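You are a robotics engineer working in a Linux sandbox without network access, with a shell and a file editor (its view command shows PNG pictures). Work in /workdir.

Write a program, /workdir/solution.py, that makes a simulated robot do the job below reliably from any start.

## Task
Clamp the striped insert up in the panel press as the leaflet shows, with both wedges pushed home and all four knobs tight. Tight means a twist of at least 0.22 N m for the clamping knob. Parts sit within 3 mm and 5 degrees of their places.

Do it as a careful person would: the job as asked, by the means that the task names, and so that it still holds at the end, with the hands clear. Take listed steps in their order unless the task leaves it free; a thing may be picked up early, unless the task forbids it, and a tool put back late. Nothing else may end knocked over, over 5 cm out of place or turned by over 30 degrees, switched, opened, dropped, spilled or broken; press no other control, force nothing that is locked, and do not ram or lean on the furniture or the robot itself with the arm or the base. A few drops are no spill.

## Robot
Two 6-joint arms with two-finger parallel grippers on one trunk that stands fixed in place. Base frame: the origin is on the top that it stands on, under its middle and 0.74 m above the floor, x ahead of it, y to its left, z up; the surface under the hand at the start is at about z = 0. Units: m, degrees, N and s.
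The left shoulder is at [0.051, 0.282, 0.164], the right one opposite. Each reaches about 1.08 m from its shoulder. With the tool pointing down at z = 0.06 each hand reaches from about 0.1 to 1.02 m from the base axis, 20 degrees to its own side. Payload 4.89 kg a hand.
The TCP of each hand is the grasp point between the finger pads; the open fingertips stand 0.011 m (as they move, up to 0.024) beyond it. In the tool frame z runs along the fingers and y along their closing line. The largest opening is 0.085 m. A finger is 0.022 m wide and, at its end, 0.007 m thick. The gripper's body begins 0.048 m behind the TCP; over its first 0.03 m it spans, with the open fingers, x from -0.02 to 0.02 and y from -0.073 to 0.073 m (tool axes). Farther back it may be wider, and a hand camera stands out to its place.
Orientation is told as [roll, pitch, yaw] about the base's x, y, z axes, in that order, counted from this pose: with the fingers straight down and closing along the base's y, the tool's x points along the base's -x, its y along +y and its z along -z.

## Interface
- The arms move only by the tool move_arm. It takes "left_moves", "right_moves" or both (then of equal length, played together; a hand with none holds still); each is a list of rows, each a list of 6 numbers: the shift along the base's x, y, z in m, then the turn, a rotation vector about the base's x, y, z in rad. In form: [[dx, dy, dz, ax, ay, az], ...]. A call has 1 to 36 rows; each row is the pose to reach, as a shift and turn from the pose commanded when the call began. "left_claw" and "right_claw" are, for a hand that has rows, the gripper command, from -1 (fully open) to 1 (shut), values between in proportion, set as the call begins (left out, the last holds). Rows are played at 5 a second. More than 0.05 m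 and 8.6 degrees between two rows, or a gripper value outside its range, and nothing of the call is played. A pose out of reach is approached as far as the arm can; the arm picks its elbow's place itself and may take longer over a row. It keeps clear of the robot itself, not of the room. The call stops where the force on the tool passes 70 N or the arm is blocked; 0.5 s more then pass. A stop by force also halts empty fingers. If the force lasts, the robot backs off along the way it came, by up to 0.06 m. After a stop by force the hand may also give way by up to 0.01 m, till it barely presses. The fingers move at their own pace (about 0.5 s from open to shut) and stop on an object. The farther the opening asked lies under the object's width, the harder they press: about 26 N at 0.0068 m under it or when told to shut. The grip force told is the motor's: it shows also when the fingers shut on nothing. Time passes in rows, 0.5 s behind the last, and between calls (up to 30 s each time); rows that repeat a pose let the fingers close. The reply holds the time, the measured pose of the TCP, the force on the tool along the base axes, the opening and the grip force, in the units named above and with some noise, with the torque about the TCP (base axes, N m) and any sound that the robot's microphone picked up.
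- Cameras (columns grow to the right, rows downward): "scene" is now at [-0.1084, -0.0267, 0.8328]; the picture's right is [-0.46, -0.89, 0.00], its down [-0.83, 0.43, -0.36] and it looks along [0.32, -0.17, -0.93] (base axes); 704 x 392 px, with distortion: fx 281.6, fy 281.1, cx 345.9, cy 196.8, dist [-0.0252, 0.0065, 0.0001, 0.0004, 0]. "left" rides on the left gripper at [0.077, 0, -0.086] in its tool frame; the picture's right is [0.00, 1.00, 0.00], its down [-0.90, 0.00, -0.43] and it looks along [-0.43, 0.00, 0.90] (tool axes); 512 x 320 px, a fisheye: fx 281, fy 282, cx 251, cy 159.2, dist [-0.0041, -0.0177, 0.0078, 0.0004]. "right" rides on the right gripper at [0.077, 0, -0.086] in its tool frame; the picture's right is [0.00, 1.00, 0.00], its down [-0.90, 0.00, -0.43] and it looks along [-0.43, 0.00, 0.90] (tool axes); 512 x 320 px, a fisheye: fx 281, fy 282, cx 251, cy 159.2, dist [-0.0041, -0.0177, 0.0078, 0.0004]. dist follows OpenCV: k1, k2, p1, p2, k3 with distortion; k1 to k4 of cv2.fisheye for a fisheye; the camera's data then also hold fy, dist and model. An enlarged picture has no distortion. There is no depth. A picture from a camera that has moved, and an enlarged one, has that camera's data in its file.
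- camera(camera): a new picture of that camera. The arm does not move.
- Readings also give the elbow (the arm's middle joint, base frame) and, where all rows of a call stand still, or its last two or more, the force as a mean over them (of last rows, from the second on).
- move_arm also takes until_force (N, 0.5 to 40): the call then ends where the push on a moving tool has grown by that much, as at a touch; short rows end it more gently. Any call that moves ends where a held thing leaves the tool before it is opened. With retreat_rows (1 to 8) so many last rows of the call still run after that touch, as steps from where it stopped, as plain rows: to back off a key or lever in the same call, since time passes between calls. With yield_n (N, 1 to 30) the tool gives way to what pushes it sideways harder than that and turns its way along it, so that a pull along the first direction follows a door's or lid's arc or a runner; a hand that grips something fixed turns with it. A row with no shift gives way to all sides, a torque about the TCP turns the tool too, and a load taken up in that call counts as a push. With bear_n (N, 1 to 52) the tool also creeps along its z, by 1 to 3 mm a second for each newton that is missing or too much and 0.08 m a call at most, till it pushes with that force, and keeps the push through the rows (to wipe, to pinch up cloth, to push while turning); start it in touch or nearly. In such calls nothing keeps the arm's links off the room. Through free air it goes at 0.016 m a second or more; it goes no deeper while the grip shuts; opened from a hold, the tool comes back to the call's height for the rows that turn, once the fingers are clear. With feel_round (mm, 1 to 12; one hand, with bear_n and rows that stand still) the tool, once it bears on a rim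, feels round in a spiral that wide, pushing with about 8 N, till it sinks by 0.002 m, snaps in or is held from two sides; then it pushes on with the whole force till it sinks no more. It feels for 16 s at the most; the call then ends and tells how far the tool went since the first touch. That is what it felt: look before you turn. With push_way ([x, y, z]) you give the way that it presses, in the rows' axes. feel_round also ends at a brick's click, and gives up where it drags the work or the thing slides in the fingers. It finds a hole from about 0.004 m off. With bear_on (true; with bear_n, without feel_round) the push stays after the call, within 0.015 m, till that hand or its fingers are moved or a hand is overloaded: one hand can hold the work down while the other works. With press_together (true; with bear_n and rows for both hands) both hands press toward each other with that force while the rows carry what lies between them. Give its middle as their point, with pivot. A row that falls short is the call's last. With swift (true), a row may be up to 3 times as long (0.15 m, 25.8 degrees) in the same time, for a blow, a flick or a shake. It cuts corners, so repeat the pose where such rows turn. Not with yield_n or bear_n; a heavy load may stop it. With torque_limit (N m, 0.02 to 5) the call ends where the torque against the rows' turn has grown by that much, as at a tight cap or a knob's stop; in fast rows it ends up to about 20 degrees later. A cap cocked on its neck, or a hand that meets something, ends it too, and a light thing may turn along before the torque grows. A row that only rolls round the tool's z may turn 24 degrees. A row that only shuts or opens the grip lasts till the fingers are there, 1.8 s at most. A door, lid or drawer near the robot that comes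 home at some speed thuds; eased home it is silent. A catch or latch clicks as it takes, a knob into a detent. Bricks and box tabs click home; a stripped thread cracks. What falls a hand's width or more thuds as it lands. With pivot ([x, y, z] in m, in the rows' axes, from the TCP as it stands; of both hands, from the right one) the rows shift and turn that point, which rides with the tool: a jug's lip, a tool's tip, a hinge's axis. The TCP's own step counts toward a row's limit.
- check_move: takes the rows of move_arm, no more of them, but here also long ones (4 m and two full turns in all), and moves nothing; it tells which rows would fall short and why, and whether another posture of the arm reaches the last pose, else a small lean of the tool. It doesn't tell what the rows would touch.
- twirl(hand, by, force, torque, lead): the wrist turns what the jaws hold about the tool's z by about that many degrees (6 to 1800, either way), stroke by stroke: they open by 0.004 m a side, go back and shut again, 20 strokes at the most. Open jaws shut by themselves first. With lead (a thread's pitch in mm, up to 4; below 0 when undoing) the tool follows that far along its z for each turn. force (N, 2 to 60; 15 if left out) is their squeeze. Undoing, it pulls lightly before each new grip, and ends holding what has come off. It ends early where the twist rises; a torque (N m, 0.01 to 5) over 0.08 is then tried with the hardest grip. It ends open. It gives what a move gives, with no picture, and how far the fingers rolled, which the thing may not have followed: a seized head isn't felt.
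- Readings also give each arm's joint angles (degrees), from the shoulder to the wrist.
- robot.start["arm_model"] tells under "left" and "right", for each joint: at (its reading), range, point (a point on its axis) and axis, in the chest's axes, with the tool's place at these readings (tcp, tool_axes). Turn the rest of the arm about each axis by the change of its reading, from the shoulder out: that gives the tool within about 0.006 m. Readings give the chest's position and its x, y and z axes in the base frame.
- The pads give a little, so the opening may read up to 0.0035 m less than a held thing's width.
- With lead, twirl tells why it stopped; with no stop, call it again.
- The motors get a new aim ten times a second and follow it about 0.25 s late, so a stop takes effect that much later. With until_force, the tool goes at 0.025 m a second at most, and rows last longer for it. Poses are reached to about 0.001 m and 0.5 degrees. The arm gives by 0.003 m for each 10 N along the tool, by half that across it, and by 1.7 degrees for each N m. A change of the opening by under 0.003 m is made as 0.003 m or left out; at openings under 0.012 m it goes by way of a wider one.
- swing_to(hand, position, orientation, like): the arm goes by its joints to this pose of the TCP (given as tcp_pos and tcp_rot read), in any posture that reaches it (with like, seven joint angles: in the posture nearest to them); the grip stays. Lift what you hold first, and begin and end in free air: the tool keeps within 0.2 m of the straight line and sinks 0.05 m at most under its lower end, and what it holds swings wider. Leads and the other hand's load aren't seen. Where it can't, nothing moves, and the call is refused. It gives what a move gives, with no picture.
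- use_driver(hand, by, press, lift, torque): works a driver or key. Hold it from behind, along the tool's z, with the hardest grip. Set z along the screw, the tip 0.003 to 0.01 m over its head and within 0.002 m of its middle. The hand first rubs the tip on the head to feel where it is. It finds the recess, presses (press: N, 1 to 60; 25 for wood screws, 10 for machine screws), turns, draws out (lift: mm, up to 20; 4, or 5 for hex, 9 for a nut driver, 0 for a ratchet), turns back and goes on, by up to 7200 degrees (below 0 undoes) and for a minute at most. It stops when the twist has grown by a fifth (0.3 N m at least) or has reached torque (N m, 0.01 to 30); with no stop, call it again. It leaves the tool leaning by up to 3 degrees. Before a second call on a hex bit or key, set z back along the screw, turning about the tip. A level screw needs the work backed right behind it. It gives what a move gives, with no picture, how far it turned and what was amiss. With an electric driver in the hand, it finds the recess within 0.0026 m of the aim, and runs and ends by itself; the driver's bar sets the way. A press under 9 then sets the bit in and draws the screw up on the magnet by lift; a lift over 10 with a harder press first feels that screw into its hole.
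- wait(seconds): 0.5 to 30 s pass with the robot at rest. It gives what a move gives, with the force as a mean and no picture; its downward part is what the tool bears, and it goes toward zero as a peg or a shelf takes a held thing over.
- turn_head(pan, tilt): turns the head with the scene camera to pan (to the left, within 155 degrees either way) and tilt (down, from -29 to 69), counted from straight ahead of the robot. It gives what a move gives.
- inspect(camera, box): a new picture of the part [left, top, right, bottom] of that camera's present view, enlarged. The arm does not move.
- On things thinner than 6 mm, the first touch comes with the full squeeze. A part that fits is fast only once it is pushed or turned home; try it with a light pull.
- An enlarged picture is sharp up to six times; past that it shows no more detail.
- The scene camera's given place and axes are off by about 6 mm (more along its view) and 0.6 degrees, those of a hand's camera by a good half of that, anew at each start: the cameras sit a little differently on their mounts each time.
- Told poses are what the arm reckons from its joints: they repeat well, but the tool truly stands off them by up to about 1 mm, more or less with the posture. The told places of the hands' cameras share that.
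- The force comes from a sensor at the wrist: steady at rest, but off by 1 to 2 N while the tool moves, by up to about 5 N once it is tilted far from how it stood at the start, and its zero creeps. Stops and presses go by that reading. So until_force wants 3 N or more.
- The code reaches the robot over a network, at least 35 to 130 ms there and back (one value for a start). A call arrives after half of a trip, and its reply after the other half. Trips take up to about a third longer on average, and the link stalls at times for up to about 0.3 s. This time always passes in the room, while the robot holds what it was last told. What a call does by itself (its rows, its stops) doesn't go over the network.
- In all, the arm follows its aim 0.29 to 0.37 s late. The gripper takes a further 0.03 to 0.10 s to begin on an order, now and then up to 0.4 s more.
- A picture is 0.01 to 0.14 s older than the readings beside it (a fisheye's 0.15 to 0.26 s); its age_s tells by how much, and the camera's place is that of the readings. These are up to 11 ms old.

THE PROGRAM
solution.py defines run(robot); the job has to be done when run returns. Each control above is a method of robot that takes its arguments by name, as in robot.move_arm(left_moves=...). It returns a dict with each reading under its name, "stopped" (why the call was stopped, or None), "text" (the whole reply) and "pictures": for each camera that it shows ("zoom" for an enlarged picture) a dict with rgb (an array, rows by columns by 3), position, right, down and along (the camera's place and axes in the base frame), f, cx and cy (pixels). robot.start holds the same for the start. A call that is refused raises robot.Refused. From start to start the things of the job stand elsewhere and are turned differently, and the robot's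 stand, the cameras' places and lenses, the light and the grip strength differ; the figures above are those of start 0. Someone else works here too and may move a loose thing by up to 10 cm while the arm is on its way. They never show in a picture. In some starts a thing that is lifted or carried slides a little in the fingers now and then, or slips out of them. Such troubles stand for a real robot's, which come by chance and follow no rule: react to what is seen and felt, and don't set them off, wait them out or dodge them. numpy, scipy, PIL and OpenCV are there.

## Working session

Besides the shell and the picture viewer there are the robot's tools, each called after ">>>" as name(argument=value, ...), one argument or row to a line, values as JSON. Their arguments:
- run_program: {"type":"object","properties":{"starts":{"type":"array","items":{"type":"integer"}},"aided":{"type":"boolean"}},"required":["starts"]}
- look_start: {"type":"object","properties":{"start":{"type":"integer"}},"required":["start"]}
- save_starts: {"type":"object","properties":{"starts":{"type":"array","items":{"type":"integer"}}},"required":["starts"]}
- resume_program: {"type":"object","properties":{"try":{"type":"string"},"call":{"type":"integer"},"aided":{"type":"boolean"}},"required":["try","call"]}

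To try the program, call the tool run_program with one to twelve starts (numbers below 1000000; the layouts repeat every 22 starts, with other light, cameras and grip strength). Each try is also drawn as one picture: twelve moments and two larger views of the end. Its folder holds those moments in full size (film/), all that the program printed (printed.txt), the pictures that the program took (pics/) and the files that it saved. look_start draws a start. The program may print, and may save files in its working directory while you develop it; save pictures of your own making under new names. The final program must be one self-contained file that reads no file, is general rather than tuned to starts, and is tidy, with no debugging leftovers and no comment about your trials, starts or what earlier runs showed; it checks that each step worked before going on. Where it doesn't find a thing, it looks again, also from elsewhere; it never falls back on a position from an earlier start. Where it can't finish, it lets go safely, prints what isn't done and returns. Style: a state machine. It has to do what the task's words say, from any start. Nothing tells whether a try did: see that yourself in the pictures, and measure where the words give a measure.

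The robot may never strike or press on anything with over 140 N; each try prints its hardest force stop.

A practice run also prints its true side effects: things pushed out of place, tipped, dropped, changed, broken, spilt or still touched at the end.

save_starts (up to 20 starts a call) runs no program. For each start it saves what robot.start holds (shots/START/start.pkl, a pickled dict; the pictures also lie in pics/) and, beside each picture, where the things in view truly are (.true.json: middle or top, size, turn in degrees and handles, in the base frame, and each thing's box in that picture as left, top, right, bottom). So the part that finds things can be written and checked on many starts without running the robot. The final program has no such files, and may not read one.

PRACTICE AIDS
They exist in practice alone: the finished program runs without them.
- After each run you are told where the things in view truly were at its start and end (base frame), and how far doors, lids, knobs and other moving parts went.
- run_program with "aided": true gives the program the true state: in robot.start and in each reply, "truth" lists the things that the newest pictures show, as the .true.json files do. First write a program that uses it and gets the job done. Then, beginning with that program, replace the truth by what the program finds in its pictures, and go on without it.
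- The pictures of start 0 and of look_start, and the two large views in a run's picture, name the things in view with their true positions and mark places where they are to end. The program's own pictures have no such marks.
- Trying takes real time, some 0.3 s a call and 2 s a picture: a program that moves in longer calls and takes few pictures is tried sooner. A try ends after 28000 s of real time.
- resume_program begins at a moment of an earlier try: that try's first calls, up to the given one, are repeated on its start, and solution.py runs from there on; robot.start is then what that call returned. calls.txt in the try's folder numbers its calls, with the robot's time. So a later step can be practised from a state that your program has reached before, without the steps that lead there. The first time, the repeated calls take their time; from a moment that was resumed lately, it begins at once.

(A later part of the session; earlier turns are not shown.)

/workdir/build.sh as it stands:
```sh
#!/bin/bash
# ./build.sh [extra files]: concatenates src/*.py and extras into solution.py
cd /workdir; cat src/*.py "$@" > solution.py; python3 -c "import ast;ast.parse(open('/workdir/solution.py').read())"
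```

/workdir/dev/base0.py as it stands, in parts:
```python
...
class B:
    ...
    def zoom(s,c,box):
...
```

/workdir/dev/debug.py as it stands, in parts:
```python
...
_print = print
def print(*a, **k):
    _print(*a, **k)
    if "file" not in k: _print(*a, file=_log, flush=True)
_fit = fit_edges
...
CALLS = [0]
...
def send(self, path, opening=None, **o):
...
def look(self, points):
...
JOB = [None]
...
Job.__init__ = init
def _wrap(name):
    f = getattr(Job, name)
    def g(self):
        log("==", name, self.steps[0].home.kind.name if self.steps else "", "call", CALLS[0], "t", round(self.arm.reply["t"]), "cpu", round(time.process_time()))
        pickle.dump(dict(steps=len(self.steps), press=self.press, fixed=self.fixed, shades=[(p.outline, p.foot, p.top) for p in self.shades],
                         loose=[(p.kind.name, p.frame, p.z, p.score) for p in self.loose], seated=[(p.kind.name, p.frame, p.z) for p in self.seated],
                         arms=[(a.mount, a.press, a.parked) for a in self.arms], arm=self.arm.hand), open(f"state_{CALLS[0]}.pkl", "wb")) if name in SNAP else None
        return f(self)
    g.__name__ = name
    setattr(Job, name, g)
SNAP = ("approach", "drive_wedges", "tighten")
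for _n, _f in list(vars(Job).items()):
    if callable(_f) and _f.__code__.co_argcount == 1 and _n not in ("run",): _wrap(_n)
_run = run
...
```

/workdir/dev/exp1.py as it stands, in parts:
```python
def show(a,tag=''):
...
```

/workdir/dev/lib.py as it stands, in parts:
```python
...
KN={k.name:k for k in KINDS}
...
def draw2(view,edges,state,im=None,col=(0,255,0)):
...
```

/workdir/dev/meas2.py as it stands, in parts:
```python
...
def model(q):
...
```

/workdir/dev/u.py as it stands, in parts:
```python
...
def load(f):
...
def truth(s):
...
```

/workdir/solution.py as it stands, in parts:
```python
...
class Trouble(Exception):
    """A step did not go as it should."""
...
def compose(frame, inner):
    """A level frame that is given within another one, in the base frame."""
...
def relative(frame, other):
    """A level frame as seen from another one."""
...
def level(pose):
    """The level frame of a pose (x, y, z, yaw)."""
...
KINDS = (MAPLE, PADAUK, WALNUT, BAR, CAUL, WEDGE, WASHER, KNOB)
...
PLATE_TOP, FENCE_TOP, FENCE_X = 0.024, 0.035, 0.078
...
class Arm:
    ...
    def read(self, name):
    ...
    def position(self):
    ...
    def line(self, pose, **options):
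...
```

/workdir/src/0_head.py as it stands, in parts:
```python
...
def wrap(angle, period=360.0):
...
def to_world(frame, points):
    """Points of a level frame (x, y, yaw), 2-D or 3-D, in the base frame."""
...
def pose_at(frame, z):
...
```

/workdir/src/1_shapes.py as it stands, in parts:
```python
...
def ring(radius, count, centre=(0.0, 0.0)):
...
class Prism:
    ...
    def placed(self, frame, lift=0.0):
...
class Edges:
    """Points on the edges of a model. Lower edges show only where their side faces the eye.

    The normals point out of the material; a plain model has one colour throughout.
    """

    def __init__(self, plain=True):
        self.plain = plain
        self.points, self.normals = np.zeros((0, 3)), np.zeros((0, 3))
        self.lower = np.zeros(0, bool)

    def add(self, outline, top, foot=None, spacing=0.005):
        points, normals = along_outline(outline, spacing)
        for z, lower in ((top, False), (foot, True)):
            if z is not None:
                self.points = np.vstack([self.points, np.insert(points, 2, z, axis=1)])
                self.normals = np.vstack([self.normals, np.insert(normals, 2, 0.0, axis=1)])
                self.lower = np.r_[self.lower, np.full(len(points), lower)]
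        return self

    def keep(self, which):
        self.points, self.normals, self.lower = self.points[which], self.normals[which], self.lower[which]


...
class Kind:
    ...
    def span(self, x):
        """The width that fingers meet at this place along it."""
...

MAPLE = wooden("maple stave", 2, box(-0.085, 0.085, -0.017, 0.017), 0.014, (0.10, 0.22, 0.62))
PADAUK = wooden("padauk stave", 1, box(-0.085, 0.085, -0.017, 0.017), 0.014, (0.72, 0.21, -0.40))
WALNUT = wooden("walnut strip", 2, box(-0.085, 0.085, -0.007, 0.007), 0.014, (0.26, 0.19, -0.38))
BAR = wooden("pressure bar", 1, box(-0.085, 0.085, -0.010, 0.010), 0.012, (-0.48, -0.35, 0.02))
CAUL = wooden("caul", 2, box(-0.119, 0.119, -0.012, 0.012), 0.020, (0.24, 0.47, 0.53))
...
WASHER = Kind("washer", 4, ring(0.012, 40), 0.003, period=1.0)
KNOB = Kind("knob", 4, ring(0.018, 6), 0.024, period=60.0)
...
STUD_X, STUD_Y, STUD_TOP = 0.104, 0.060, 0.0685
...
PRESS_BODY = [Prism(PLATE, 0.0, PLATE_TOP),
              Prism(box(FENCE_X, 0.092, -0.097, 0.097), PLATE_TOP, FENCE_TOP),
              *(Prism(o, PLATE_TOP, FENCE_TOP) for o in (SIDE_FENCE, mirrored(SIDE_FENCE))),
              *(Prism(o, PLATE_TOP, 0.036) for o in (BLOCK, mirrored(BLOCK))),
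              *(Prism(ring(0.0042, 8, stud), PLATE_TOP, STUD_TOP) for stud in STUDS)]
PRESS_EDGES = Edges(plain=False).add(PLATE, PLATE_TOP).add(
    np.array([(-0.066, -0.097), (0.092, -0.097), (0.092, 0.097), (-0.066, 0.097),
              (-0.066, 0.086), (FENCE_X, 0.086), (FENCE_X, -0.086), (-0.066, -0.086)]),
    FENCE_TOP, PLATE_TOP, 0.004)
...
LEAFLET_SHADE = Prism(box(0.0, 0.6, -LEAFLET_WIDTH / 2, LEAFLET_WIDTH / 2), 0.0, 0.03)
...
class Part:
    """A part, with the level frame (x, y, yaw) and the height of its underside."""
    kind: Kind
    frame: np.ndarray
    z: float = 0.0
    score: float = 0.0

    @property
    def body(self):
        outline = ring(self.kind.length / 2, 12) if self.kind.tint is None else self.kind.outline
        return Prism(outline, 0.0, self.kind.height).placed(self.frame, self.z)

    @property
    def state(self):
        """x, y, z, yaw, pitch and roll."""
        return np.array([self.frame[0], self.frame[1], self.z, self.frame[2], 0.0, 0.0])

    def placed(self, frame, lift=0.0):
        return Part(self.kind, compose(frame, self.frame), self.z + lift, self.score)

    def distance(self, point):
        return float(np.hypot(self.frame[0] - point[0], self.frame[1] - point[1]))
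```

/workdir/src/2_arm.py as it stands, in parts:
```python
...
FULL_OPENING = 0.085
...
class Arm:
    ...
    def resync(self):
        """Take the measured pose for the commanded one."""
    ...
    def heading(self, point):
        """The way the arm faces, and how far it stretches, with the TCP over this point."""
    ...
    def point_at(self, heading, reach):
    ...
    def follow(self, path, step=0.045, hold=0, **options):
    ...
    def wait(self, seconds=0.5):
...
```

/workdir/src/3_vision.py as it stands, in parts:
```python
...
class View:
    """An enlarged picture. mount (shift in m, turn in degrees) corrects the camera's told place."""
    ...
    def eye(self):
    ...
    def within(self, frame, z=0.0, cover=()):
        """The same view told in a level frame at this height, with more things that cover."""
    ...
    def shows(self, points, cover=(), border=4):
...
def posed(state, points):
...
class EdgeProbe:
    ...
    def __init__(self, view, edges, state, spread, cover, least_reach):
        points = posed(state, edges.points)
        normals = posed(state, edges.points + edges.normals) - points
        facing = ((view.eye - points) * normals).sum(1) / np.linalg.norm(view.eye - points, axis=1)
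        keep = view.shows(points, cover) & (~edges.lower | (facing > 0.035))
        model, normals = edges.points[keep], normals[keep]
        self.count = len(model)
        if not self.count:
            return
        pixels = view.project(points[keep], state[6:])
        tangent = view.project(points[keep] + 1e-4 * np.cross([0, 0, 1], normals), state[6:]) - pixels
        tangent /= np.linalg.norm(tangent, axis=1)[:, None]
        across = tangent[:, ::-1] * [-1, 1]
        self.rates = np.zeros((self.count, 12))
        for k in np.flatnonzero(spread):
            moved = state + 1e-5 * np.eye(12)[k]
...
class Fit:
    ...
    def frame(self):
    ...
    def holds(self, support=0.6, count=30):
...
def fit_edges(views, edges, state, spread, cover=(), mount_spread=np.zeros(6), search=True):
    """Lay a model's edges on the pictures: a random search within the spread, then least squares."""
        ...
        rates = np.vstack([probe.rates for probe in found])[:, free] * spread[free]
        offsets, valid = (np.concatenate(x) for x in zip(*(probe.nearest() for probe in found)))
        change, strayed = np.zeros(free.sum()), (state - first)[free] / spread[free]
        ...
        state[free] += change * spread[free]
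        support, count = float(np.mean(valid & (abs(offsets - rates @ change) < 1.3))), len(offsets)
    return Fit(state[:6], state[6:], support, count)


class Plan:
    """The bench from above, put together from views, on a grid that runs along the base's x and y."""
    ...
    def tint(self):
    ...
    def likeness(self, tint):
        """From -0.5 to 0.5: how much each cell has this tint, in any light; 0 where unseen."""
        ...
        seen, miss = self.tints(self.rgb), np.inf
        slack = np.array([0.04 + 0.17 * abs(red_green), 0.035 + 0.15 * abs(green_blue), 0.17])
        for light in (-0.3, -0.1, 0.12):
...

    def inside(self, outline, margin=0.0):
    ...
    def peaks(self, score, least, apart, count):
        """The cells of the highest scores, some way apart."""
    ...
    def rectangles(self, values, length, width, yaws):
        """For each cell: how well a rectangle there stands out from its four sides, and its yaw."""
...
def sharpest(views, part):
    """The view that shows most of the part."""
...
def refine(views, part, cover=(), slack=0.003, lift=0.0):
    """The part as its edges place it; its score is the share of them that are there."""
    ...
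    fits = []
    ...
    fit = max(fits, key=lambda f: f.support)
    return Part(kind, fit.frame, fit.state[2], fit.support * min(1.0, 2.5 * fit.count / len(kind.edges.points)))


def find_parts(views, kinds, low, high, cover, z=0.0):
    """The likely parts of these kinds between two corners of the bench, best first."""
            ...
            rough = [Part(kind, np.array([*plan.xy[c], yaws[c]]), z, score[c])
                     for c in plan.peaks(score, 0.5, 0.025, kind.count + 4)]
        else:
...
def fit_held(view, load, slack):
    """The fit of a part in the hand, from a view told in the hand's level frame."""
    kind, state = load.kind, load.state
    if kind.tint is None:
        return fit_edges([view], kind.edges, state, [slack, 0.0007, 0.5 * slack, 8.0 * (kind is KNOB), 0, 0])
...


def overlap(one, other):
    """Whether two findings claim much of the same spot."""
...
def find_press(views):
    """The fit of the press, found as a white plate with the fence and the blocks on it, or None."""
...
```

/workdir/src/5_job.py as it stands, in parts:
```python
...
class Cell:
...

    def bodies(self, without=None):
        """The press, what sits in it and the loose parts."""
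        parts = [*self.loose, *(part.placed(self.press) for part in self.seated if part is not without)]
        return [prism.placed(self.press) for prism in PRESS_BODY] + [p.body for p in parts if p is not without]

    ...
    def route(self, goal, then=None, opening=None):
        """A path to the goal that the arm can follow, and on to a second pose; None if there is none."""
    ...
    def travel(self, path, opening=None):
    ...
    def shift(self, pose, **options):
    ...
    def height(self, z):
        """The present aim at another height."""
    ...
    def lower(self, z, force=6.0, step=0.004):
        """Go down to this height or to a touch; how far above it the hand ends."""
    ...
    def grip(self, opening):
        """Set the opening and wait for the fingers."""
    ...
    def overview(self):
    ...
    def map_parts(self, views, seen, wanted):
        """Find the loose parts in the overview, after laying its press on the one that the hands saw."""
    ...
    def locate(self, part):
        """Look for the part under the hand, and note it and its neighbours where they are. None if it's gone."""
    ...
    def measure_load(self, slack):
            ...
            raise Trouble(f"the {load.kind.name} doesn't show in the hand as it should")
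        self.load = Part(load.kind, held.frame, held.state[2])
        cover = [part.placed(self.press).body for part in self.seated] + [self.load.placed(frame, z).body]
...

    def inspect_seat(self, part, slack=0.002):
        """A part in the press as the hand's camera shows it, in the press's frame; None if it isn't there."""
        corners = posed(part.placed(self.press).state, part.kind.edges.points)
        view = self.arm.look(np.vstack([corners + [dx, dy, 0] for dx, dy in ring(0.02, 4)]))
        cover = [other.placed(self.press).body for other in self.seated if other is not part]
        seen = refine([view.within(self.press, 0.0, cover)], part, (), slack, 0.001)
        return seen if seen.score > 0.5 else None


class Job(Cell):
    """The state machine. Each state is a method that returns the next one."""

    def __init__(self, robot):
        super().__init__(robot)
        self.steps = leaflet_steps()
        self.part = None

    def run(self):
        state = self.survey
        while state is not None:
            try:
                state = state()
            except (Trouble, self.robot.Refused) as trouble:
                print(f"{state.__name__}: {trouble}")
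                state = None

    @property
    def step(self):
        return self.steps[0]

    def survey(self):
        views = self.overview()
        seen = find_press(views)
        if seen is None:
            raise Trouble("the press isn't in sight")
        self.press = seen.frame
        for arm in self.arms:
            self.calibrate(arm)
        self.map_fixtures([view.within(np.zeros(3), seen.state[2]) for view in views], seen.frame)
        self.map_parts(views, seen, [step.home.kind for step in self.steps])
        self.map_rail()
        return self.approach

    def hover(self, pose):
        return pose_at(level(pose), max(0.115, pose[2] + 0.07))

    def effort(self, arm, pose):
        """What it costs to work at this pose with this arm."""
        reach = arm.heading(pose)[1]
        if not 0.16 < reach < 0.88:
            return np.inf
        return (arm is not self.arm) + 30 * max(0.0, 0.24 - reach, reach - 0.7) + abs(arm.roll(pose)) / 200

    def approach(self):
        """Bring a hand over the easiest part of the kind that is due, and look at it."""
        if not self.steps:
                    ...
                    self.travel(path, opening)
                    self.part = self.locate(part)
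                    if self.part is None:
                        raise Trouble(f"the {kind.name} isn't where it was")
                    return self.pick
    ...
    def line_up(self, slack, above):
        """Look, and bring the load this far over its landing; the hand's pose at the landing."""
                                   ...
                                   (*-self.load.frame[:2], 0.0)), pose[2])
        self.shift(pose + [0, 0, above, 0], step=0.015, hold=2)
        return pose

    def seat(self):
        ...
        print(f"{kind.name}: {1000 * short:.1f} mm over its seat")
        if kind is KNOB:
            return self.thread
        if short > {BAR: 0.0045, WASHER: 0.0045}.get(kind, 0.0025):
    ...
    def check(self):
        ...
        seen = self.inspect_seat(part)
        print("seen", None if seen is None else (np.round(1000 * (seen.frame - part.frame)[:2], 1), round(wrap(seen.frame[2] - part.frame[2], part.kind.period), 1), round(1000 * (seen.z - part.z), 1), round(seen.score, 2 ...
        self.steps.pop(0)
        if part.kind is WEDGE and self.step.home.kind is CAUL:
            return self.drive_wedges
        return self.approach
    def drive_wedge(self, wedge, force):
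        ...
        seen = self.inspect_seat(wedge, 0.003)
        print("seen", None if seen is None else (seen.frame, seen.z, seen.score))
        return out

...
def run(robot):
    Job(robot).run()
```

View /tmp/m1.png

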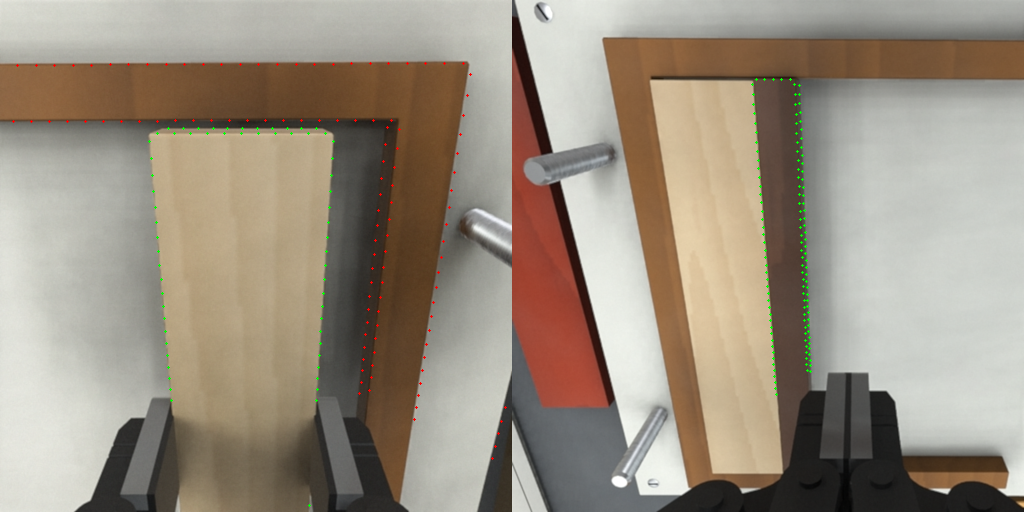

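View /workdir/runs/011_start0/film.png

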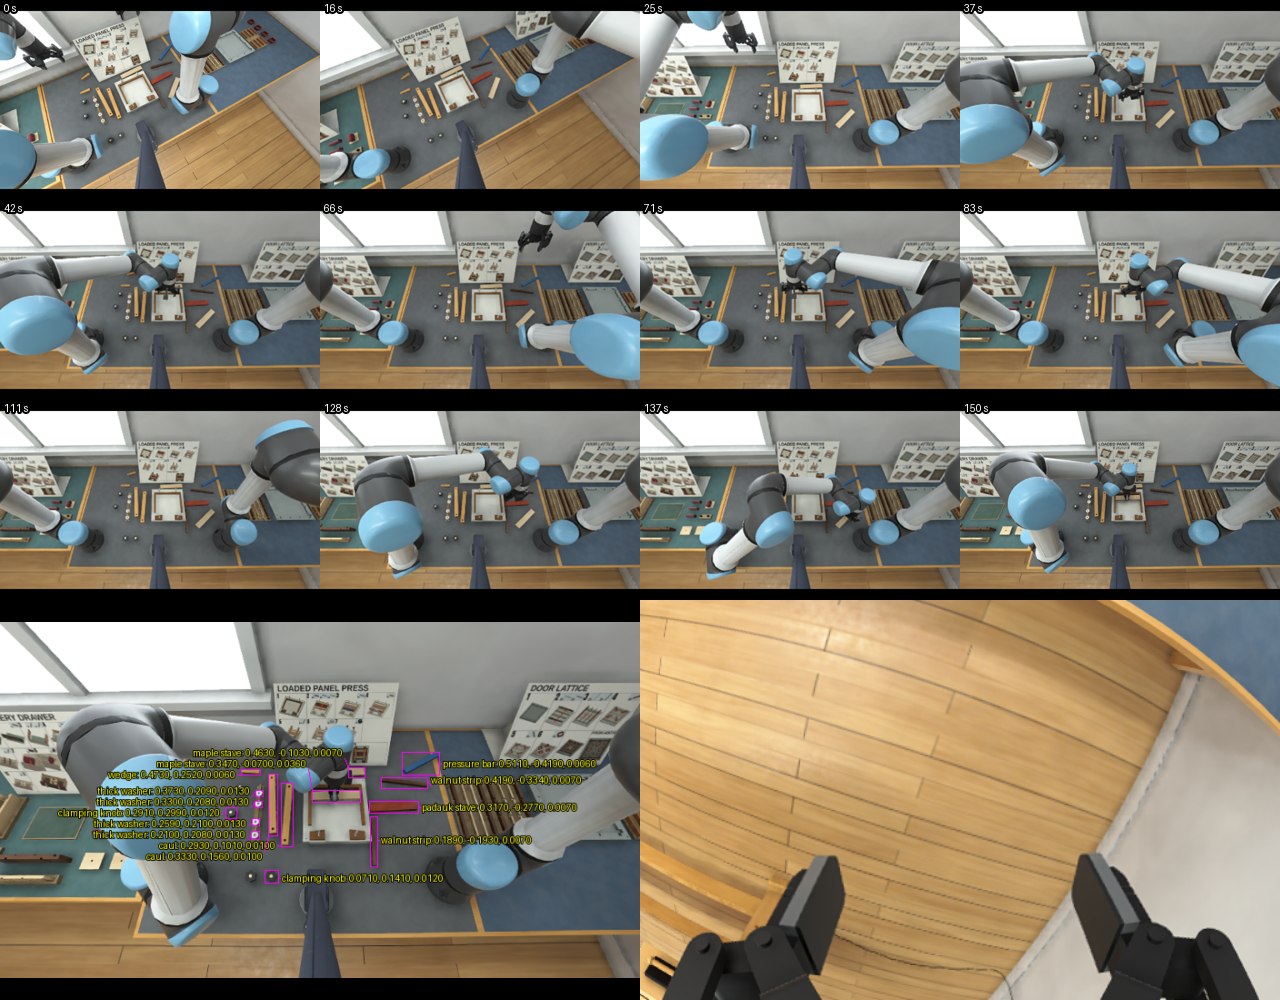

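```bash
cd /workdir && tail -8 runs/011_start0/calls.txt; python3 - <<'EOF'
p='/workdir/dev/debug.py'; s=open(p).read()
a=s.index('        pickle.dump(dict(steps='); b=s.index('        return f(self)')
s=s[:a]+'''        with open(f"state_{CALLS[0]}_{name}.pkl", "wb") as fh: pickle.dump(freeze(self), fh)
'''+s[b:]
s=s.replace('SNAP = ("approach", "drive_wedges", "tighten")\n','')
s=s.replace('def _wrap(name):','''def freeze(o, memo=None):
    memo = {} if memo is None else memo
    if id(o) in memo: return ("@ref", memo[id(o)][0])
    if isinstance(o, Kind): return ("@kind", o.name)
    if isinstance(o, Counted): return ("@robot",)
    if type(o).__name__ in ("Job", "Arm", "Part", "Prism", "Step", "Grip", "Room", "Fit", "Load"):
        memo[id(o)] = (len(memo), o)
        return ("@obj", type(o).__name__, memo[id(o)][0], {k: freeze(v, memo) for k, v in vars(o).items()})
    if isinstance(o, (list, tuple)): return ("@seq", type(o).__name__, [freeze(v, memo) for v in o])
    if isinstance(o, dict): return ("@dict", [(freeze(k, memo), freeze(np.zeros((*v.shape[:2], 0)) if k == "rgb" else v, memo)) for k, v in o.items() if k not in ("pictures", "text", "truth")])
    if isinstance(o, np.ndarray): return ("@arr", o.shape, o.astype(np.float32 if o.size > 1000 else float).tobytes())
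    if isinstance(o, np.generic): return o.item()
    if callable(o): return None
    return o
def _wrap(name):''')
open(p,'w').write(s)
open('/workdir/dev/thaw.py','w').write('''
def thaw(o, robot=None, memo=None):
    memo = {} if memo is None else memo
    if not isinstance(o, tuple): return o
    t = lambda v: thaw(v, robot, memo)
    if o[0] == "@ref": return memo[o[1]]
    if o[0] == "@kind": return {k.name: k for k in KINDS}[o[1]]
    if o[0] == "@robot": return robot
    if o[0] == "@obj":
        x = object.__new__(globals()[o[1]]); memo[o[2]] = x
        for k, v in o[3].items(): setattr(x, k, t(v))
        return x
    if o[0] == "@seq": return {"list": list, "tuple": tuple}[o[1]](t(v) for v in o[2])
    if o[0] == "@dict": return {t(k): t(v) for k, v in o[1]}
    if o[0] == "@arr": return np.frombuffer(o[2], np.float32 if np.prod(o[1]) > 1000 else float).astype(float).reshape(o[1])
''')
open('/workdir/resume.py','w').write('''# python3 resume.py runs/X/state_N_name.pkl [extra.py]: builds a solution.py that goes on from that state
import sys,os,base64,zlib,re
f=sys.argv[1]; n,name=re.search(r'state_(\\d+)_(\\w+)\\.pkl',f).groups()
blob=base64.b64encode(zlib.compress(open(f,'rb').read())).decode()
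open('/tmp/res.py','w').write(open('/workdir/dev/thaw.py').read()+f"""
import base64, zlib
CALLS[0] = {n}
def _run(robot):
    job = thaw(pickle.loads(zlib.decompress(base64.b64decode('{blob}'))), robot); JOB[0] = job
    if 'experiment' in globals(): return experiment(job)
    job.run(getattr(job, '{name}'))
""")
os.system('/workdir/build.sh /workdir/dev/debug.py /tmp/res.py '+' '.join(sys.argv[2:]))
print('resume at call',n)
''')
p='/workdir/src/5_job.py'; s=open(p).read()
s=s.replace("    def run(self):\n        state = self.survey\n","    def run(self, state):\n")
s=s.replace("    Job(robot).run()","    job = Job(robot)\n    job.run(job.survey)")
open(p,'w').write(s)
EOF
cat >> dev/lib.py <<'EOF'
exec(open('/workdir/dev/thaw.py').read())
def getstate(f): return thaw(pickle.load(open(f,'rb')))
EOF
cat > dev/exp4.py <<'EOF'
def experiment(job):
    pass
def seat(self):
    arm = self.arm
    self.line_up(0.008, .019); pose = self.line_up(0.0015, .017)
    def where(tag):
        p = relative(self.press, compose(level(arm.pose), self.load.frame))
        print(tag, f"y {p[1]*1e3:.2f} z {(arm.position[2]+self.load.z-PLATE_TOP)*1e3:.1f} F{arm.force} T{arm.read('wrist_torque')} rot{arm.read('tcp_rot')}")
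    where("above")
    for k in range(5):
        arm.line(self.height(arm.aim[2] - .003), step=.003, until_force=6); where("down")
    for d in (1, -1):
        for k in (1, 2, 3):
            arm.send([pose + [0, d * k * .001, .002, 0]] * 3); where(f"side {d*k}")
    raise Trouble("end")
Job.seat = seat
EOF
./build.sh dev/debug.py dev/exp4.py
```

```text
79 139.7 s move_arm
80 139.8 s check_move
81 144.9 s move_arm
82 144.9 s inspect
83 146.9 s move_arm
84 146.9 s inspect
85 148.2 s move_arm
86 150.3 s move_arm
```

>>> run_program(
  starts=[0,2],
)

```text
start 0: the program ran to its end; ended at 160 s after 96 calls; force stops 0; side effects: pp stave0 is still touched; picture: runs/012_start0/film.png
truly, at the start (base frame, m): maple stave middle [0.202, -0.32, 0.007], turned 131.0 degrees; walnut strip middle [0.189, -0.193, 0.007], turned 175.0 degrees; padauk stave middle [0.317, -0.277, 0.007], turned -87.0 degrees; walnut strip middle [0.419, -0.334, 0.007], turned -99.0 degrees; maple stave middle [0.463, -0.103, 0.007], turned -87.0 degrees; pressure bar middle [0.511, -0.419, 0.006], turned 119.0 degrees; wedge middle [0.592, 0.216, 0.006], turned -72.0 degrees; caul middle [0.293, 0.101, 0.01], turned -92.0 degrees; wedge middle [0.473, 0.252, 0.006], turned -91.0 degrees; caul middle [0.333, 0.156, 0.01], turned -85.0 degrees; thick washer middle [0.21, 0.208, 0.013], turned -90.0 degrees; thick washer middle [0.259, 0.21, 0.013], turned -87.0 degrees; thick washer middle [0.33, 0.208, 0.013], turned -90.0 degrees; thick washer middle [0.373, 0.209, 0.013], turned -94.0 degrees; clamping knob middle [0.291, 0.299, 0.012], turned -126.0 degrees; clamping knob middle [0.071, 0.141, 0.012], turned 101.0 degrees
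truly, at the end (base frame, m): maple stave middle [0.347, -0.071, 0.033], turned -90.0 degrees; walnut strip middle [0.189, -0.193, 0.007], turned 175.0 degrees; padauk stave middle [0.317, -0.277, 0.007], turned -87.0 degrees; walnut strip middle [0.419, -0.334, 0.007], turned -99.0 degrees; maple stave middle [0.463, -0.103, 0.007], turned -87.0 degrees; pressure bar middle [0.511, -0.419, 0.006], turned 119.0 degrees; wedge middle [0.592, 0.216, 0.006], turned -72.0 degrees; caul middle [0.293, 0.101, 0.01], turned -92.0 degrees; wedge middle [0.473, 0.252, 0.006], turned -91.0 degrees; caul middle [0.333, 0.156, 0.01], turned -85.0 degrees; thick washer middle [0.21, 0.208, 0.013], turned -90.0 degrees; thick washer middle [0.259, 0.21, 0.013], turned -87.0 degrees; thick washer middle [0.33, 0.208, 0.013], turned -90.0 degrees; thick washer middle [0.373, 0.209, 0.013], turned -94.0 degrees; clamping knob middle [0.291, 0.299, 0.012], turned -126.0 degrees; clamping knob middle [0.071, 0.141, 0.012], turned 101.0 degrees
above y -0.05 z 16.5 F[ 0.  -0.2  0.1] T[0.05, 0.0, 0.01] rot[0.0, 0.0, -90.2]
down y 0.05 z 14.4 F[-0.1 -0.4 -0.8] T[0.06, -0.03, 0.02] rot[0.0, 0.0, -90.2]
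down y -0.05 z 10.9 F[-0.7  0.1 -0.6] T[-0.01, -0.1, 0.02] rot[0.0, 0.0, -90.2]
down y 0.05 z 7.8 F[ 0.1 -0.2 -0.4] T[0.03, 0.01, 0.01] rot[0.0, 0.0, -90.2]
down y 0.35 z 4.8 F[-0.3 -0.1 -0.2] T[0.03, -0.03, 0.01] rot[0.0, 0.0, -90.2]
down y -0.05 z 1.6 F[ 0.2 -0.2 -0.8] T[0.03, 0.02, 0.01] rot[0.0, 0.0, -90.2]
side 1 y 1.15 z 1.6 F[-0.3 -0.1 -0.9] T[0.03, -0.04, 0.01] rot[0.0, 0.0, -90.2]
side 2 y 1.35 z 2.2 F[ 0.  -3.2 -1.7] T[-0.06, -0.01, 0.05] rot[0.0, -0.3, -90.1]
side 3 y 1.45 z 2.3 F[-0.2 -6.7 -0.2] T[-0.08, 0.07, 0.08] rot[0.0, -0.3, -90.0]
side -1 y 0.15 z 1.9 F[-0.3  4.2  0.4] T[-0.06, 0.01, 0.02] rot[0.0, 0.1, -90.0]
side -2 y 0.15 z 1.8 F[-1.9  7.5  1.1] T[-0.07, 0.01, -0.06] rot[-0.1, 0.1, -90.1]
side -3 y 0.05 z 1.7 F[-0.8 10.3  1.5] T[-0.03, -0.04, -0.04] rot[0.0, 0.2, -90.0]
seat: end

start 2: the program ran to its end; ended at 133 s after 71 calls; force stops 0; side effects: pp stave4 is still touched; picture: runs/012_start2/film.png
truly, at the start (base frame, m): maple stave middle [0.205, -0.328, 0.007], turned -86.0 degrees; walnut strip middle [0.255, -0.352, 0.007], turned -90.0 degrees; padauk stave middle [0.303, -0.344, 0.007], turned -93.0 degrees; walnut strip middle [0.371, -0.38, 0.007], turned -83.0 degrees; maple stave middle [0.426, -0.356, 0.007], turned 92.0 degrees; pressure bar middle [0.474, -0.352, 0.006], turned -90.0 degrees; wedge middle [0.22, 0.211, 0.006], turned 22.0 degrees; caul middle [0.362, 0.013, 0.01], turned -88.0 degrees; wedge middle [0.56, 0.21, 0.006], turned -76.0 degrees; caul middle [0.325, 0.108, 0.01], turned -90.0 degrees; thick washer middle [0.21, 0.158, 0.013], turned -90.0 degrees; thick washer middle [0.282, 0.156, 0.013], turned -93.0 degrees; thick washer middle [0.33, 0.158, 0.013], turned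 -90.0 degrees; thick washer middle [0.401, 0.157, 0.013], turned -87.0 degrees; clamping knob middle [0.161, 0.312, 0.012], turned 116.0 degrees; clamping knob middle [0.351, 0.212, 0.012], turned 96.0 degrees
truly, at the end (base frame, m): maple stave middle [0.205, -0.328, 0.007], turned -86.0 degrees; walnut strip middle [0.255, -0.352, 0.007], turned -90.0 degrees; padauk stave middle [0.303, -0.344, 0.007], turned -93.0 degrees; walnut strip middle [0.371, -0.38, 0.007], turned -83.0 degrees; maple stave middle [0.347, -0.121, 0.034], turned 90.0 degrees; pressure bar middle [0.474, -0.352, 0.006], turned -90.0 degrees; wedge middle [0.22, 0.211, 0.006], turned 22.0 degrees; caul middle [0.362, 0.013, 0.01], turned -88.0 degrees; wedge middle [0.56, 0.21, 0.006], turned -76.0 degrees; caul middle [0.325, 0.108, 0.01], turned -90.0 degrees; thick washer middle [0.21, 0.158, 0.013], turned -90.0 degrees; thick washer middle [0.282, 0.156, 0.013], turned -93.0 degrees; thick washer middle [0.33, 0.158, 0.013], turned -90.0 degrees; thick washer middle [0.401, 0.157, 0.013], turned -87.0 degrees; clamping knob middle [0.161, 0.312, 0.012], turned 116.0 degrees; clamping knob middle [0.351, 0.212, 0.012], turned 96.0 degrees
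above y 0.11 z 17.3 F[-0.3 -0.4 -0.3] T[0.07, -0.05, 0.02] rot[-0.2, 0.0, -90.0]
down y 0.21 z 14.1 F[-0.1  0.1  0. ] T[-0.01, -0.03, 0.03] rot[-0.2, 0.0, -90.0]
down y 0.11 z 10.8 F[ 0.1 -0.1 -0.3] T[0.02, 0.01, 0.01] rot[-0.2, 0.0, -90.0]
down y 0.31 z 8.4 F[ 0.2 -0.1 -0.3] T[0.02, 0.02, 0.02] rot[-0.2, 0.0, -90.0]
down y 0.11 z 4.8 F[-0.1 -0.4 -0.3] T[0.06, -0.02, 0.02] rot[-0.2, 0.0, -90.0]
down y 0.21 z 1.7 F[-0.6 -0.2 -0.1] T[0.03, -0.08, 0.01] rot[-0.2, 0.0, -90.0]
side 1 y 0.71 z 2.2 F[-0.1 -2.7 -0.5] T[-0.07, -0.07, 0.04] rot[-0.1, -0.2, -90.0]
side 2 y 0.71 z 2.1 F[ 0.  -4.5  0.5] T[0.0, -0.01, 0.07] rot[-0.2, -0.1, -89.9]
side 3 y 0.71 z 2.2 F[-0.5 -8.   1.4] T[-0.03, -0.05, 0.05] rot[-0.2, -0.2, -90.0]
side -1 y -0.39 z 1.9 F[-0.6 -0.2 -0.2] T[0.04, -0.09, 0.01] rot[-0.2, 0.0, -90.0]
side -2 y -0.89 z 1.8 F[-0.9  2.7  0. ] T[0.03, -0.08, 0.02] rot[-0.2, 0.1, -90.0]
side -3 y -1.09 z 2.5 F[-1.3  7.2  0.5] T[0.12, -0.08, 0.03] rot[-0.2, 0.3, -90.0]
seat: end
```

```bash
cd /workdir && cat > /tmp/a.py <<'EOF'
import sys,pickle,re; sys.path.insert(0,'/workdir/dev')
from lib import *
d='/workdir/runs/011_start17'
V=[View(load(f)) for f in sorted(glob.glob(d+'/pics/*zoom.png'))[:4]]
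f=find_press(V); V=[v.within(f.frame,f.state[2]) for v in V]
plan=Plan(V,(0,-.2),(.25,.2),.002,.014,PRESS_BODY); val=plan.likeness(PADAUK.tint)
sc,yaw=plan.rectangles(val,.17,.034,np.arange(0,180,3)); c=np.unravel_index(sc.argmax(),sc.shape); print(sc.max(),plan.xy[c],yaw[c], plan.tint[c])
g=Part(PADAUK,np.array([*plan.xy[c],yaw[c]])); v=sharpest(V,g)
r=fit_edges([v],PADAUK.edges,g.state,[.003,.003,0,1.5,0,0],PRESS_BODY); print(r); print(refine([v],g,PRESS_BODY).score)
v.cover=PRESS_BODY
im=draw2(v,PADAUK.edges,r.state)[150:260,40:280]
Image.fromarray(cv2.resize(im,None,fx=4,fy=4)).save('/tmp/m1.png')
EOF
python3 /tmp/a.py
```

```text
0.5236579 [ 0.152 -0.02 ] 90.0 [ 0.8416  0.2965 -0.3727]
Fit(state=array([ 0.1514, -0.0208,  0.    , 90.2784,  0.    ,  0.    ]), mount=array([0., 0., 0., 0., 0., 0.]), support=0.9927007299270073, count=137)
0.9927007299270073
```

View /tmp/m1.png

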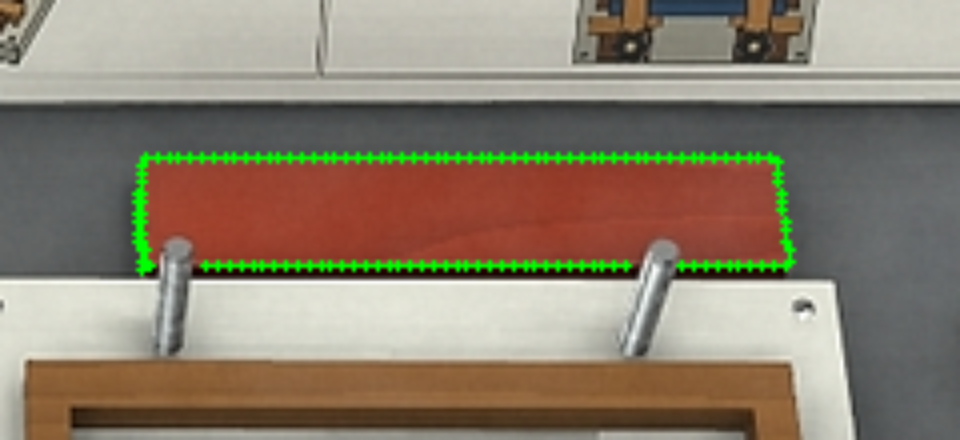

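```bash
cd /workdir && cat > /tmp/a.py <<'EOF'
import sys,pickle,re; sys.path.insert(0,'/workdir/dev')
from lib import *
R={k.name:[] for k in KINDS if k.tint}
for d in sorted(glob.glob('/workdir/runs/00[56]_start*')):
    s=int(d.split('start')[1]); T=truth(s)
    A=[View(load(f)) for f in sorted(glob.glob(d+'/pics/*zoom.png'))]
    f=find_press(A[:4])
    for i,v in enumerate(A):
        if i<4: v=v.within(np.zeros(3),f.state[2])
        elif v.focus>600: continue
        plan=None
        for t in T:
            if t['name'] in R:
                K=KN[t['name']]; p=Part(K,np.array([*t['centre'][:2],t['yaw']+(90 if K is CAUL else 0)]))
                if v.shows(posed(p.state,K.edges.points)).mean()<.9: continue
                q=refine([v],p,(),.006,.004)
                if q.score<.75: continue
                if plan is None: plan=Plan([v],(-.1,-.6),(.66,.6),.002,.014,[p.placed(f.frame) for p in PRESS_BODY]+[LEAFLET_SHADE.placed(compose(f.frame,(.19,0,0)))])
                m=plan.inside(to_world(q.frame,K.outline*[.8,.5]))&plan.known
                if m.sum()>10: R[K.name].append([s,i<4,*np.median(plan.tint[m],0),np.median(plan.likeness(K.tint)[m]),*np.median(plan.rgb[m],0)])
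for k,a in R.items():
    a=np.array(a); print(k,len(a),KN[k].tint,'pct',np.percentile(a[:,2:6],[0,10,50,90,100],axis=0).T.round(2).tolist())
    for r in a[np.argsort(a[:,5])[:2]]: print('   ',r.round(2))
EOF
python3 /tmp/a.py
```

```text
maple stave 30 (0.1, 0.22, 0.62) pct [[0.08, 0.12, 0.14, 0.15, 0.18], [0.14, 0.21, 0.23, 0.24, 0.25], [0.59, 0.62, 0.67, 0.77, 0.86], [0.35, 0.45, 0.48, 0.5, 0.5]]
    [  4.     0.     0.18   0.25   0.69   0.35 194.94 163.58 124.05]
    [ 17.     1.     0.15   0.24   0.62   0.44 228.08 202.29 161.12]
padauk stave 16 (0.72, 0.21, -0.4) pct [[0.68, 0.69, 0.78, 0.81, 0.82], [0.17, 0.17, 0.25, 0.28, 0.3], [-0.36, -0.32, -0.25, -0.21, -0.18], [0.3, 0.4, 0.48, 0.5, 0.5]]
    [  7.     1.     0.82   0.3   -0.31   0.3  166.67  73.74  55.29]
    [  0.     1.     0.81   0.29  -0.36   0.37 168.24  76.71  56.62]
walnut strip 35 (0.26, 0.19, -0.38) pct [[0.28, 0.28, 0.31, 0.32, 0.33], [0.17, 0.18, 0.2, 0.22, 0.25], [-0.4, -0.35, -0.27, -0.13, -0.03], [0.36, 0.42, 0.48, 0.49, 0.5]]
    [  7.     1.     0.33   0.25  -0.32   0.36 101.63  73.34  57.96]
    [ 16.     0.     0.28   0.18  -0.03   0.38 121.86  96.66  81.21]
pressure bar 14 (-0.48, -0.35, 0.02) pct [[-0.46, -0.44, -0.42, -0.41, -0.41], [-0.35, -0.34, -0.34, -0.33, -0.32], [-0.0, 0.01, 0.08, 0.17, 0.2], [0.48, 0.49, 0.49, 0.5, 0.5]]
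    [  9.     1.    -0.41  -0.33   0.05   0.48  90.72 147.24 220.79]
    [  7.     1.    -0.43  -0.32   0.02   0.49  67.6  103.47 144.27]
caul 22 (0.24, 0.47, 0.53) pct [[0.23, 0.23, 0.27, 0.3, 0.36], [0.44, 0.45, 0.48, 0.55, 0.6], [-0.23, 0.43, 0.51, 0.63, 0.74], [-0.38, 0.46, 0.49, 0.5, 0.5]]
    [  2.     0.     0.36   0.6   -0.23  -0.38 132.56  95.58  53.96]
    [  8.     0.     0.31   0.55   0.39   0.43 215.05 166.77  99.46]
wedge 26 (0.27, 0.49, 0.45) pct [[0.26, 0.26, 0.29, 0.31, 0.33], [0.42, 0.47, 0.51, 0.57, 0.58], [0.25, 0.33, 0.45, 0.54, 0.54], [0.46, 0.47, 0.49, 0.5, 0.5]]
    [  6.     0.     0.33   0.56   0.5    0.46 220.2  162.38  93.68]
    [  8.     1.     0.29   0.51   0.34   0.47 195.78 154.13  92.02]
```

```bash
cd /workdir && python3 - <<'EOF'
p='src/1_shapes.py'; s=open(p).read()
for a,b in (("(0.10, 0.22, 0.62)","(0.14, 0.23, 0.72)"),("(0.72, 0.21, -0.40)","(0.78, 0.25, -0.20)"),("(0.26, 0.19, -0.38)","(0.31, 0.20, -0.19)"),
            ("(-0.48, -0.35, 0.02)","(-0.42, -0.34, 0.14)"),("(0.24, 0.47, 0.53)","(0.28, 0.49, 0.55)"),("(0.27, 0.49, 0.45)","(0.29, 0.51, 0.48)")):
    assert a in s; s=s.replace(a,b)
s=s.replace('''        self.lower = np.zeros(0, bool)
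''','''        self.lower, self.upper = np.zeros(0, bool), np.zeros(0, bool)
''')
s=s.replace('''                self.lower = np.r_[self.lower, np.full(len(points), lower)]
''','''                self.lower = np.r_[self.lower, np.full(len(points), lower)]
                self.upper = np.r_[self.upper, np.full(len(points), foot is not None and not lower)]
''')
s=s.replace('''        self.points, self.normals, self.lower = self.points[which], self.normals[which], self.lower[which]
''','''        self.points, self.normals = self.points[which], self.normals[which]
        self.lower, self.upper = self.lower[which], self.upper[which]
''')
s=s.replace('''    """Points on the edges of a model. Lower edges show only where their side faces the eye.

    The normals point out of the material; a plain model has one colour throughout.
''','''    """Points on the edges of a model, with normals that point out of the material.

    Where a side faces the eye, its lower edge shows and its upper one is a mere crease.
    A plain model has one colour throughout.
''')
s=s.replace('''    score: float = 0.0

    @property
    def body''','''    score: float = 0.0
    pitch: float = 0.0

    @property
    def body''')
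s=s.replace("self.frame[2], 0.0, 0.0])\n\n    def placed","self.frame[2], self.pitch, 0.0])\n\n    def placed")
s=s.replace("self.z + lift, self.score)","self.z + lift, self.score, self.pitch)")
open(p,'w').write(s)

p='src/3_vision.py'; s=open(p).read()
s=s.replace('''        self.count = len(model)
''','''        self.count, self.crease = len(model), (edges.upper & (facing > 0.035))[keep]
''')
s=s.replace('''        support, count = float(np.mean(valid & (abs(offsets - rates @ change) < 1.3))), len(offsets)
''','''        met = valid & (abs(offsets - rates @ change) < 1.3)
        count = int((met | ~np.concatenate([probe.crease for probe in found])).sum())
        support = met.sum() / max(count, 1)
''')
s=s.replace("0.035 + 0.15 * abs(green_blue), 0.17]","0.035 + 0.15 * abs(green_blue) + 0.04 * abs(red_green), 0.17]")
s=s.replace("plan.peaks(score, 0.5, 0.025, kind.count + 4)","plan.peaks(score, 0.4, 0.025, kind.count + 4)")
s=s.replace("min(1.0, 2.5 * fit.count / len(kind.edges.points))","min(1.0, 3.5 * fit.count / len(kind.edges.points))")
s=s.replace("    kind, state = load.kind, load.state\n","    kind, state = load.kind, load.state\n")
open(p,'w').write(s)

p='src/5_job.py'; s=open(p).read()
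s=s.replace("self.load = Part(load.kind, held.frame, held.state[2])","self.load = Part(load.kind, held.frame, held.state[2], held.support, held.state[4])")
a=s.index("    def inspect_seat("); b=s.index("class Job(Cell)")
s=s[:a]+'''    def inspect_seat(self, part, slack=0.002):
        """The fit, in the press's frame, of a part that should sit there; None if it doesn't show."""
        kind = part.kind
        corners = posed(part.placed(self.press).state, kind.edges.points)
        view = self.arm.look(np.vstack([corners + [dx, dy, 0] for dx, dy in ring(0.015, 4)]))
        taller = [other for other in self.seated if other.body.top > part.body.top + 0.001]
        view = view.within(self.press, 0.0, [other.placed(self.press).body for other in taller])
        view.cover += PRESS_BODY[1:]
        turn = {WASHER: 0.0, KNOB: 20.0}.get(kind, 0.7)
        fit = fit_edges([view], kind.edges, part.state, [slack, slack, slack, turn, 1.0 if kind.tint else 0, 0])
        return fit if fit.holds(0.55, 25) else None

    def scan(self, kind, point, wanted):
        """Look down on this spot from higher up, and note the parts of this kind there."""
        arm = self.arm
        poses = (np.array([*point[:2], 0.24, arm.aim[3] + turn]) for turn in (0, 90, -90, 180))
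        poses = [np.array([*arm.point_at(arm.heading(p)[0], max(0.26, arm.heading(p)[1])), *p[2:]]) for p in poses]
        self.travel(next(filter(None, (self.route(p, opening=FULL_OPENING) for p in poses)), None), FULL_OPENING)
        reach = 0.12 + kind.length / 2
        view = arm.look(np.insert(ring(reach, 12, point[:2]), 2, 0.0, axis=1))
        others = [part for part in self.loose if part.kind is not kind]
        cover = self.bodies(loose=others) + self.shades
        found = find_parts([view], [kind], point[:2] - reach, point[:2] + reach, cover)
        found = [part for part in found if part.score > 0.65]
        kept = [part for part in self.loose if part.kind is kind and not any(overlap(part, p) for p in found)]
        self.loose = others + (found + kept)[:wanted]


'''+s[b:]
s=s.replace('''    def bodies(self, without=None):
        """The press, what sits in it and the loose parts."""
        parts = [*self.loose, *(part.placed(self.press) for part in self.seated if part is not without)]
''','''    def bodies(self, without=None, loose=None):
        """The press, what sits in it and the loose parts."""
        parts = [*(self.loose if loose is None else loose),
                 *(part.placed(self.press) for part in self.seated if part is not without)]
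''')
s=s.replace('''        self.part = None

    def run(self, state):
        while state is not None:
            try:
                state = state()
            except (Trouble, self.robot.Refused) as trouble:
                print(f"{state.__name__}: {trouble}")
                state = None
''','''        self.part = None
        self.lost_at = None
        self.troubles = 0

    def run(self, state):
        while state is not None:
            try:
                state = state()
            except (Trouble, self.robot.Refused) as trouble:
                print(f"{state.__name__}: {trouble}")
                self.troubles += 1
                state = self.recover if self.troubles < 4 else None

    def recover(self):
        """Get the hand up and find out what it holds."""
        arm = self.arm
        arm.wait()
        arm.resync()
        if self.load is not None and arm.width < self.load.kind.span(0) - 0.006:
            self.load = None
        if self.load is not None:
            return None
        self.lost_at = arm.aim[:2].copy()
        if self.part in self.loose:
            self.lost_at = self.part.frame[:2]
            self.loose.remove(self.part)
        self.grip(max(arm.width + 0.004, 0.02))
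        self.shift(self.hover(arm.aim), step=0.02)
        return self.search

    @property
    def wanted(self):
        return [step.home.kind for step in self.steps]

    def search(self):
        """Find a missing part again: near where it was, else in a new overview."""
        kind = self.step.home.kind
        self.scan(kind, self.lost_at, self.wanted.count(kind))
        if sum(part.kind is kind for part in self.loose) < self.wanted.count(kind):
            views = self.overview()
            seen = fit_edges(views, PRESS_EDGES, self.scene_press.state, [0.001, 0.001, 0.001, 0.2, 0, 0], self.bodies()[len(PRESS_BODY):])
            self.map_parts(views, seen, self.wanted)
        return self.approach
''')
s=s.replace("        self.map_parts(views, seen, [step.home.kind for step in self.steps])\n","        self.scene_press = seen\n        self.map_parts(views, seen, self.wanted)\n")
s=s.replace('''                    self.part = self.locate(part)
                    if self.part is None:
''','''                    self.part = self.locate(part)
                    if self.part is None:
''')
a=s.index("    def seat(self):"); b=s.index("        if kind is KNOB:\n            return self.thread")
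s=s[:a]+'''    def wiggle(self, pose, offsets):
        """Slide the load about on what it has met, bearing lightly, and try again; how far it stays high."""
        arm = self.arm
        z = arm.position[2] - 0.0015
        arm.follow([pose_at(compose(level(pose), (x, y, 0.0)), z) for x, y in offsets], step=0.001, until_force=20.0)
        arm.line(pose_at(level(pose), z))
        return self.lower(pose[2] - 0.002, step=0.003) - 0.002

    def seat(self):
        arm, step = self.arm, self.step
        kind = step.home.kind
        obstacle = STUD_TOP if kind in (CAUL, WASHER, KNOB) else PLATE_TOP + MAPLE.height
        above = obstacle - step.home.z + 0.005
        self.line_up(0.008, above + 0.004)
        pose = self.line_up(0.0015, above - 0.002)
        pose[:2] += np.clip(arm.aim[:2] - arm.position[:2], -0.0006, 0.0006)
        arm.line(pose - [0, 0, 0.002, 0], step=0.003, until_force=6.0)
        short = arm.position[2] - pose[2]
        if short > 0.0025 and kind.length == BAR.length:
            print(f"{kind.name}: {1000 * short:.1f} mm over its seat; wiggle")
            short = self.wiggle(pose, [(0, 0), (0.0025, 0), (-0.0025, 0)])
        print(f"{kind.name}: {1000 * short:.1f} mm over its seat")
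'''+s[b:]
s=s.replace('''        self.shift(pose + [0, 0, above, 0], step=0.015, hold=2)
''','''        elif self.load.kind.length == BAR.length:
            pose = pose_at(compose(level(pose), (-0.0003, 0.0, 0.0)), pose[2])
        self.shift(pose + [0, 0, above, 0], step=0.015, hold=2)
''')
s=s.replace('''        print("seen", None if seen is None else (np.round(1000 * (seen.frame - part.frame)[:2], 1), round(wrap(seen.frame[2] - part.frame[2], part.kind.period), 1), round(1000 * (seen.z - part.z), 1), round(seen.score, 2)))
        self.steps.pop(0)
''','''        self.steps.pop(0)
        self.troubles = 0
''')
s=s.replace('''        print("seen", None if seen is None else (seen.frame, seen.z, seen.score))
''','')
open(p,'w').write(s)
p='dev/debug.py'; s=open(p).read()
s=s.replace('''    _print(*a, **k)
    if "file" not in k: _print(*a, file=_log, flush=True)''','''    if "file" in k: return _print(*a, **k)
    _print(*a, file=_log, flush=True)
    if ": " in str(a[0]) and "over its seat" not in str(a[0]): _print(*a)''')
s=s.replace("if callable(_f) and _f.__code__","if hasattr(_f, '__code__') and _f.__code__")
open(p,'w').write(s)
EOF
./build.sh dev/debug.py; cd dev; python3 t_survey.py ../runs/006_start{17,9,4} | cut -c1-400
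```

```text
17 [ 0.3053 -0.1259  0.0101 -0.1677] 0.99 t 0.7 13.8
 mapl:0.95/0 0.94/-0  pada:0.85/0  waln:0.91/-0 0.85/-0 0.62@0.34,-0.57  pres:0.89/-1  caul:0.90/-0 0.88/0 0.54@0.29,0.48 0.53@0.57,0.48  wedg:0.87/0 0.86/0 0.62@0.56,-0.53 0.60@-0.01,-0.53 0.60@0.65,-0.53 0.59@0.22,-0.53  wash:1.00/0 1.00/0 1.00/0 1.00/0  knob:0.99/2 0.99@0.47,0.16 0.99@0.14,0.28 0.98/1 0.72@0.11,0.37 0.62@0.01,-0.38 
9 [ 0.2967 -0.1103  0.0034  0.506 ] 0.99 t 0.6 14.3
 mapl:0.92/1 0.92/0 0.61@0.51,-0.15  pada:0.92/0  waln:0.90/0 0.90/0 0.62@0.34,-0.56  pres:0.90/1  caul:0.87/1 0.80/1 0.52@0.54,0.50  wedg:0.86/1 0.85/1 0.63@0.65,-0.51 0.61@-0.01,-0.52 0.57@0.21,-0.52  wash:1.00/0 1.00/0 0.99/0 0.98/0  knob:1.00/3 0.99@0.36,0.33 0.98@0.07,0.09 0.97/2 0.70@0.10,0.38 
4 [ 0.206  -0.0669 -0.0004  0.2512] 0.93 t 0.7 13.5
 mapl:0.92/-0 0.91/0  pada:0.93/0  waln:0.93/-0 0.91/0 0.58@0.26,-0.51  pres:0.91/0  caul:0.76/-0 0.74/1 0.56@0.30,0.54  wedg:0.88/1 0.74/1 0.69@-0.01,0.55 0.65@0.56,-0.47 0.64@0.54,0.56 0.61@0.19,-0.47  wash:1.00/0 1.00/0 1.00/0 1.00/0 0.67@0.61,-0.19  knob:1.00@0.13,0.28 1.00/-4 1.00/-2 0.99@0.03,0.17 0.74@0.11,0.38 0.74@0.02,-0.37 
```

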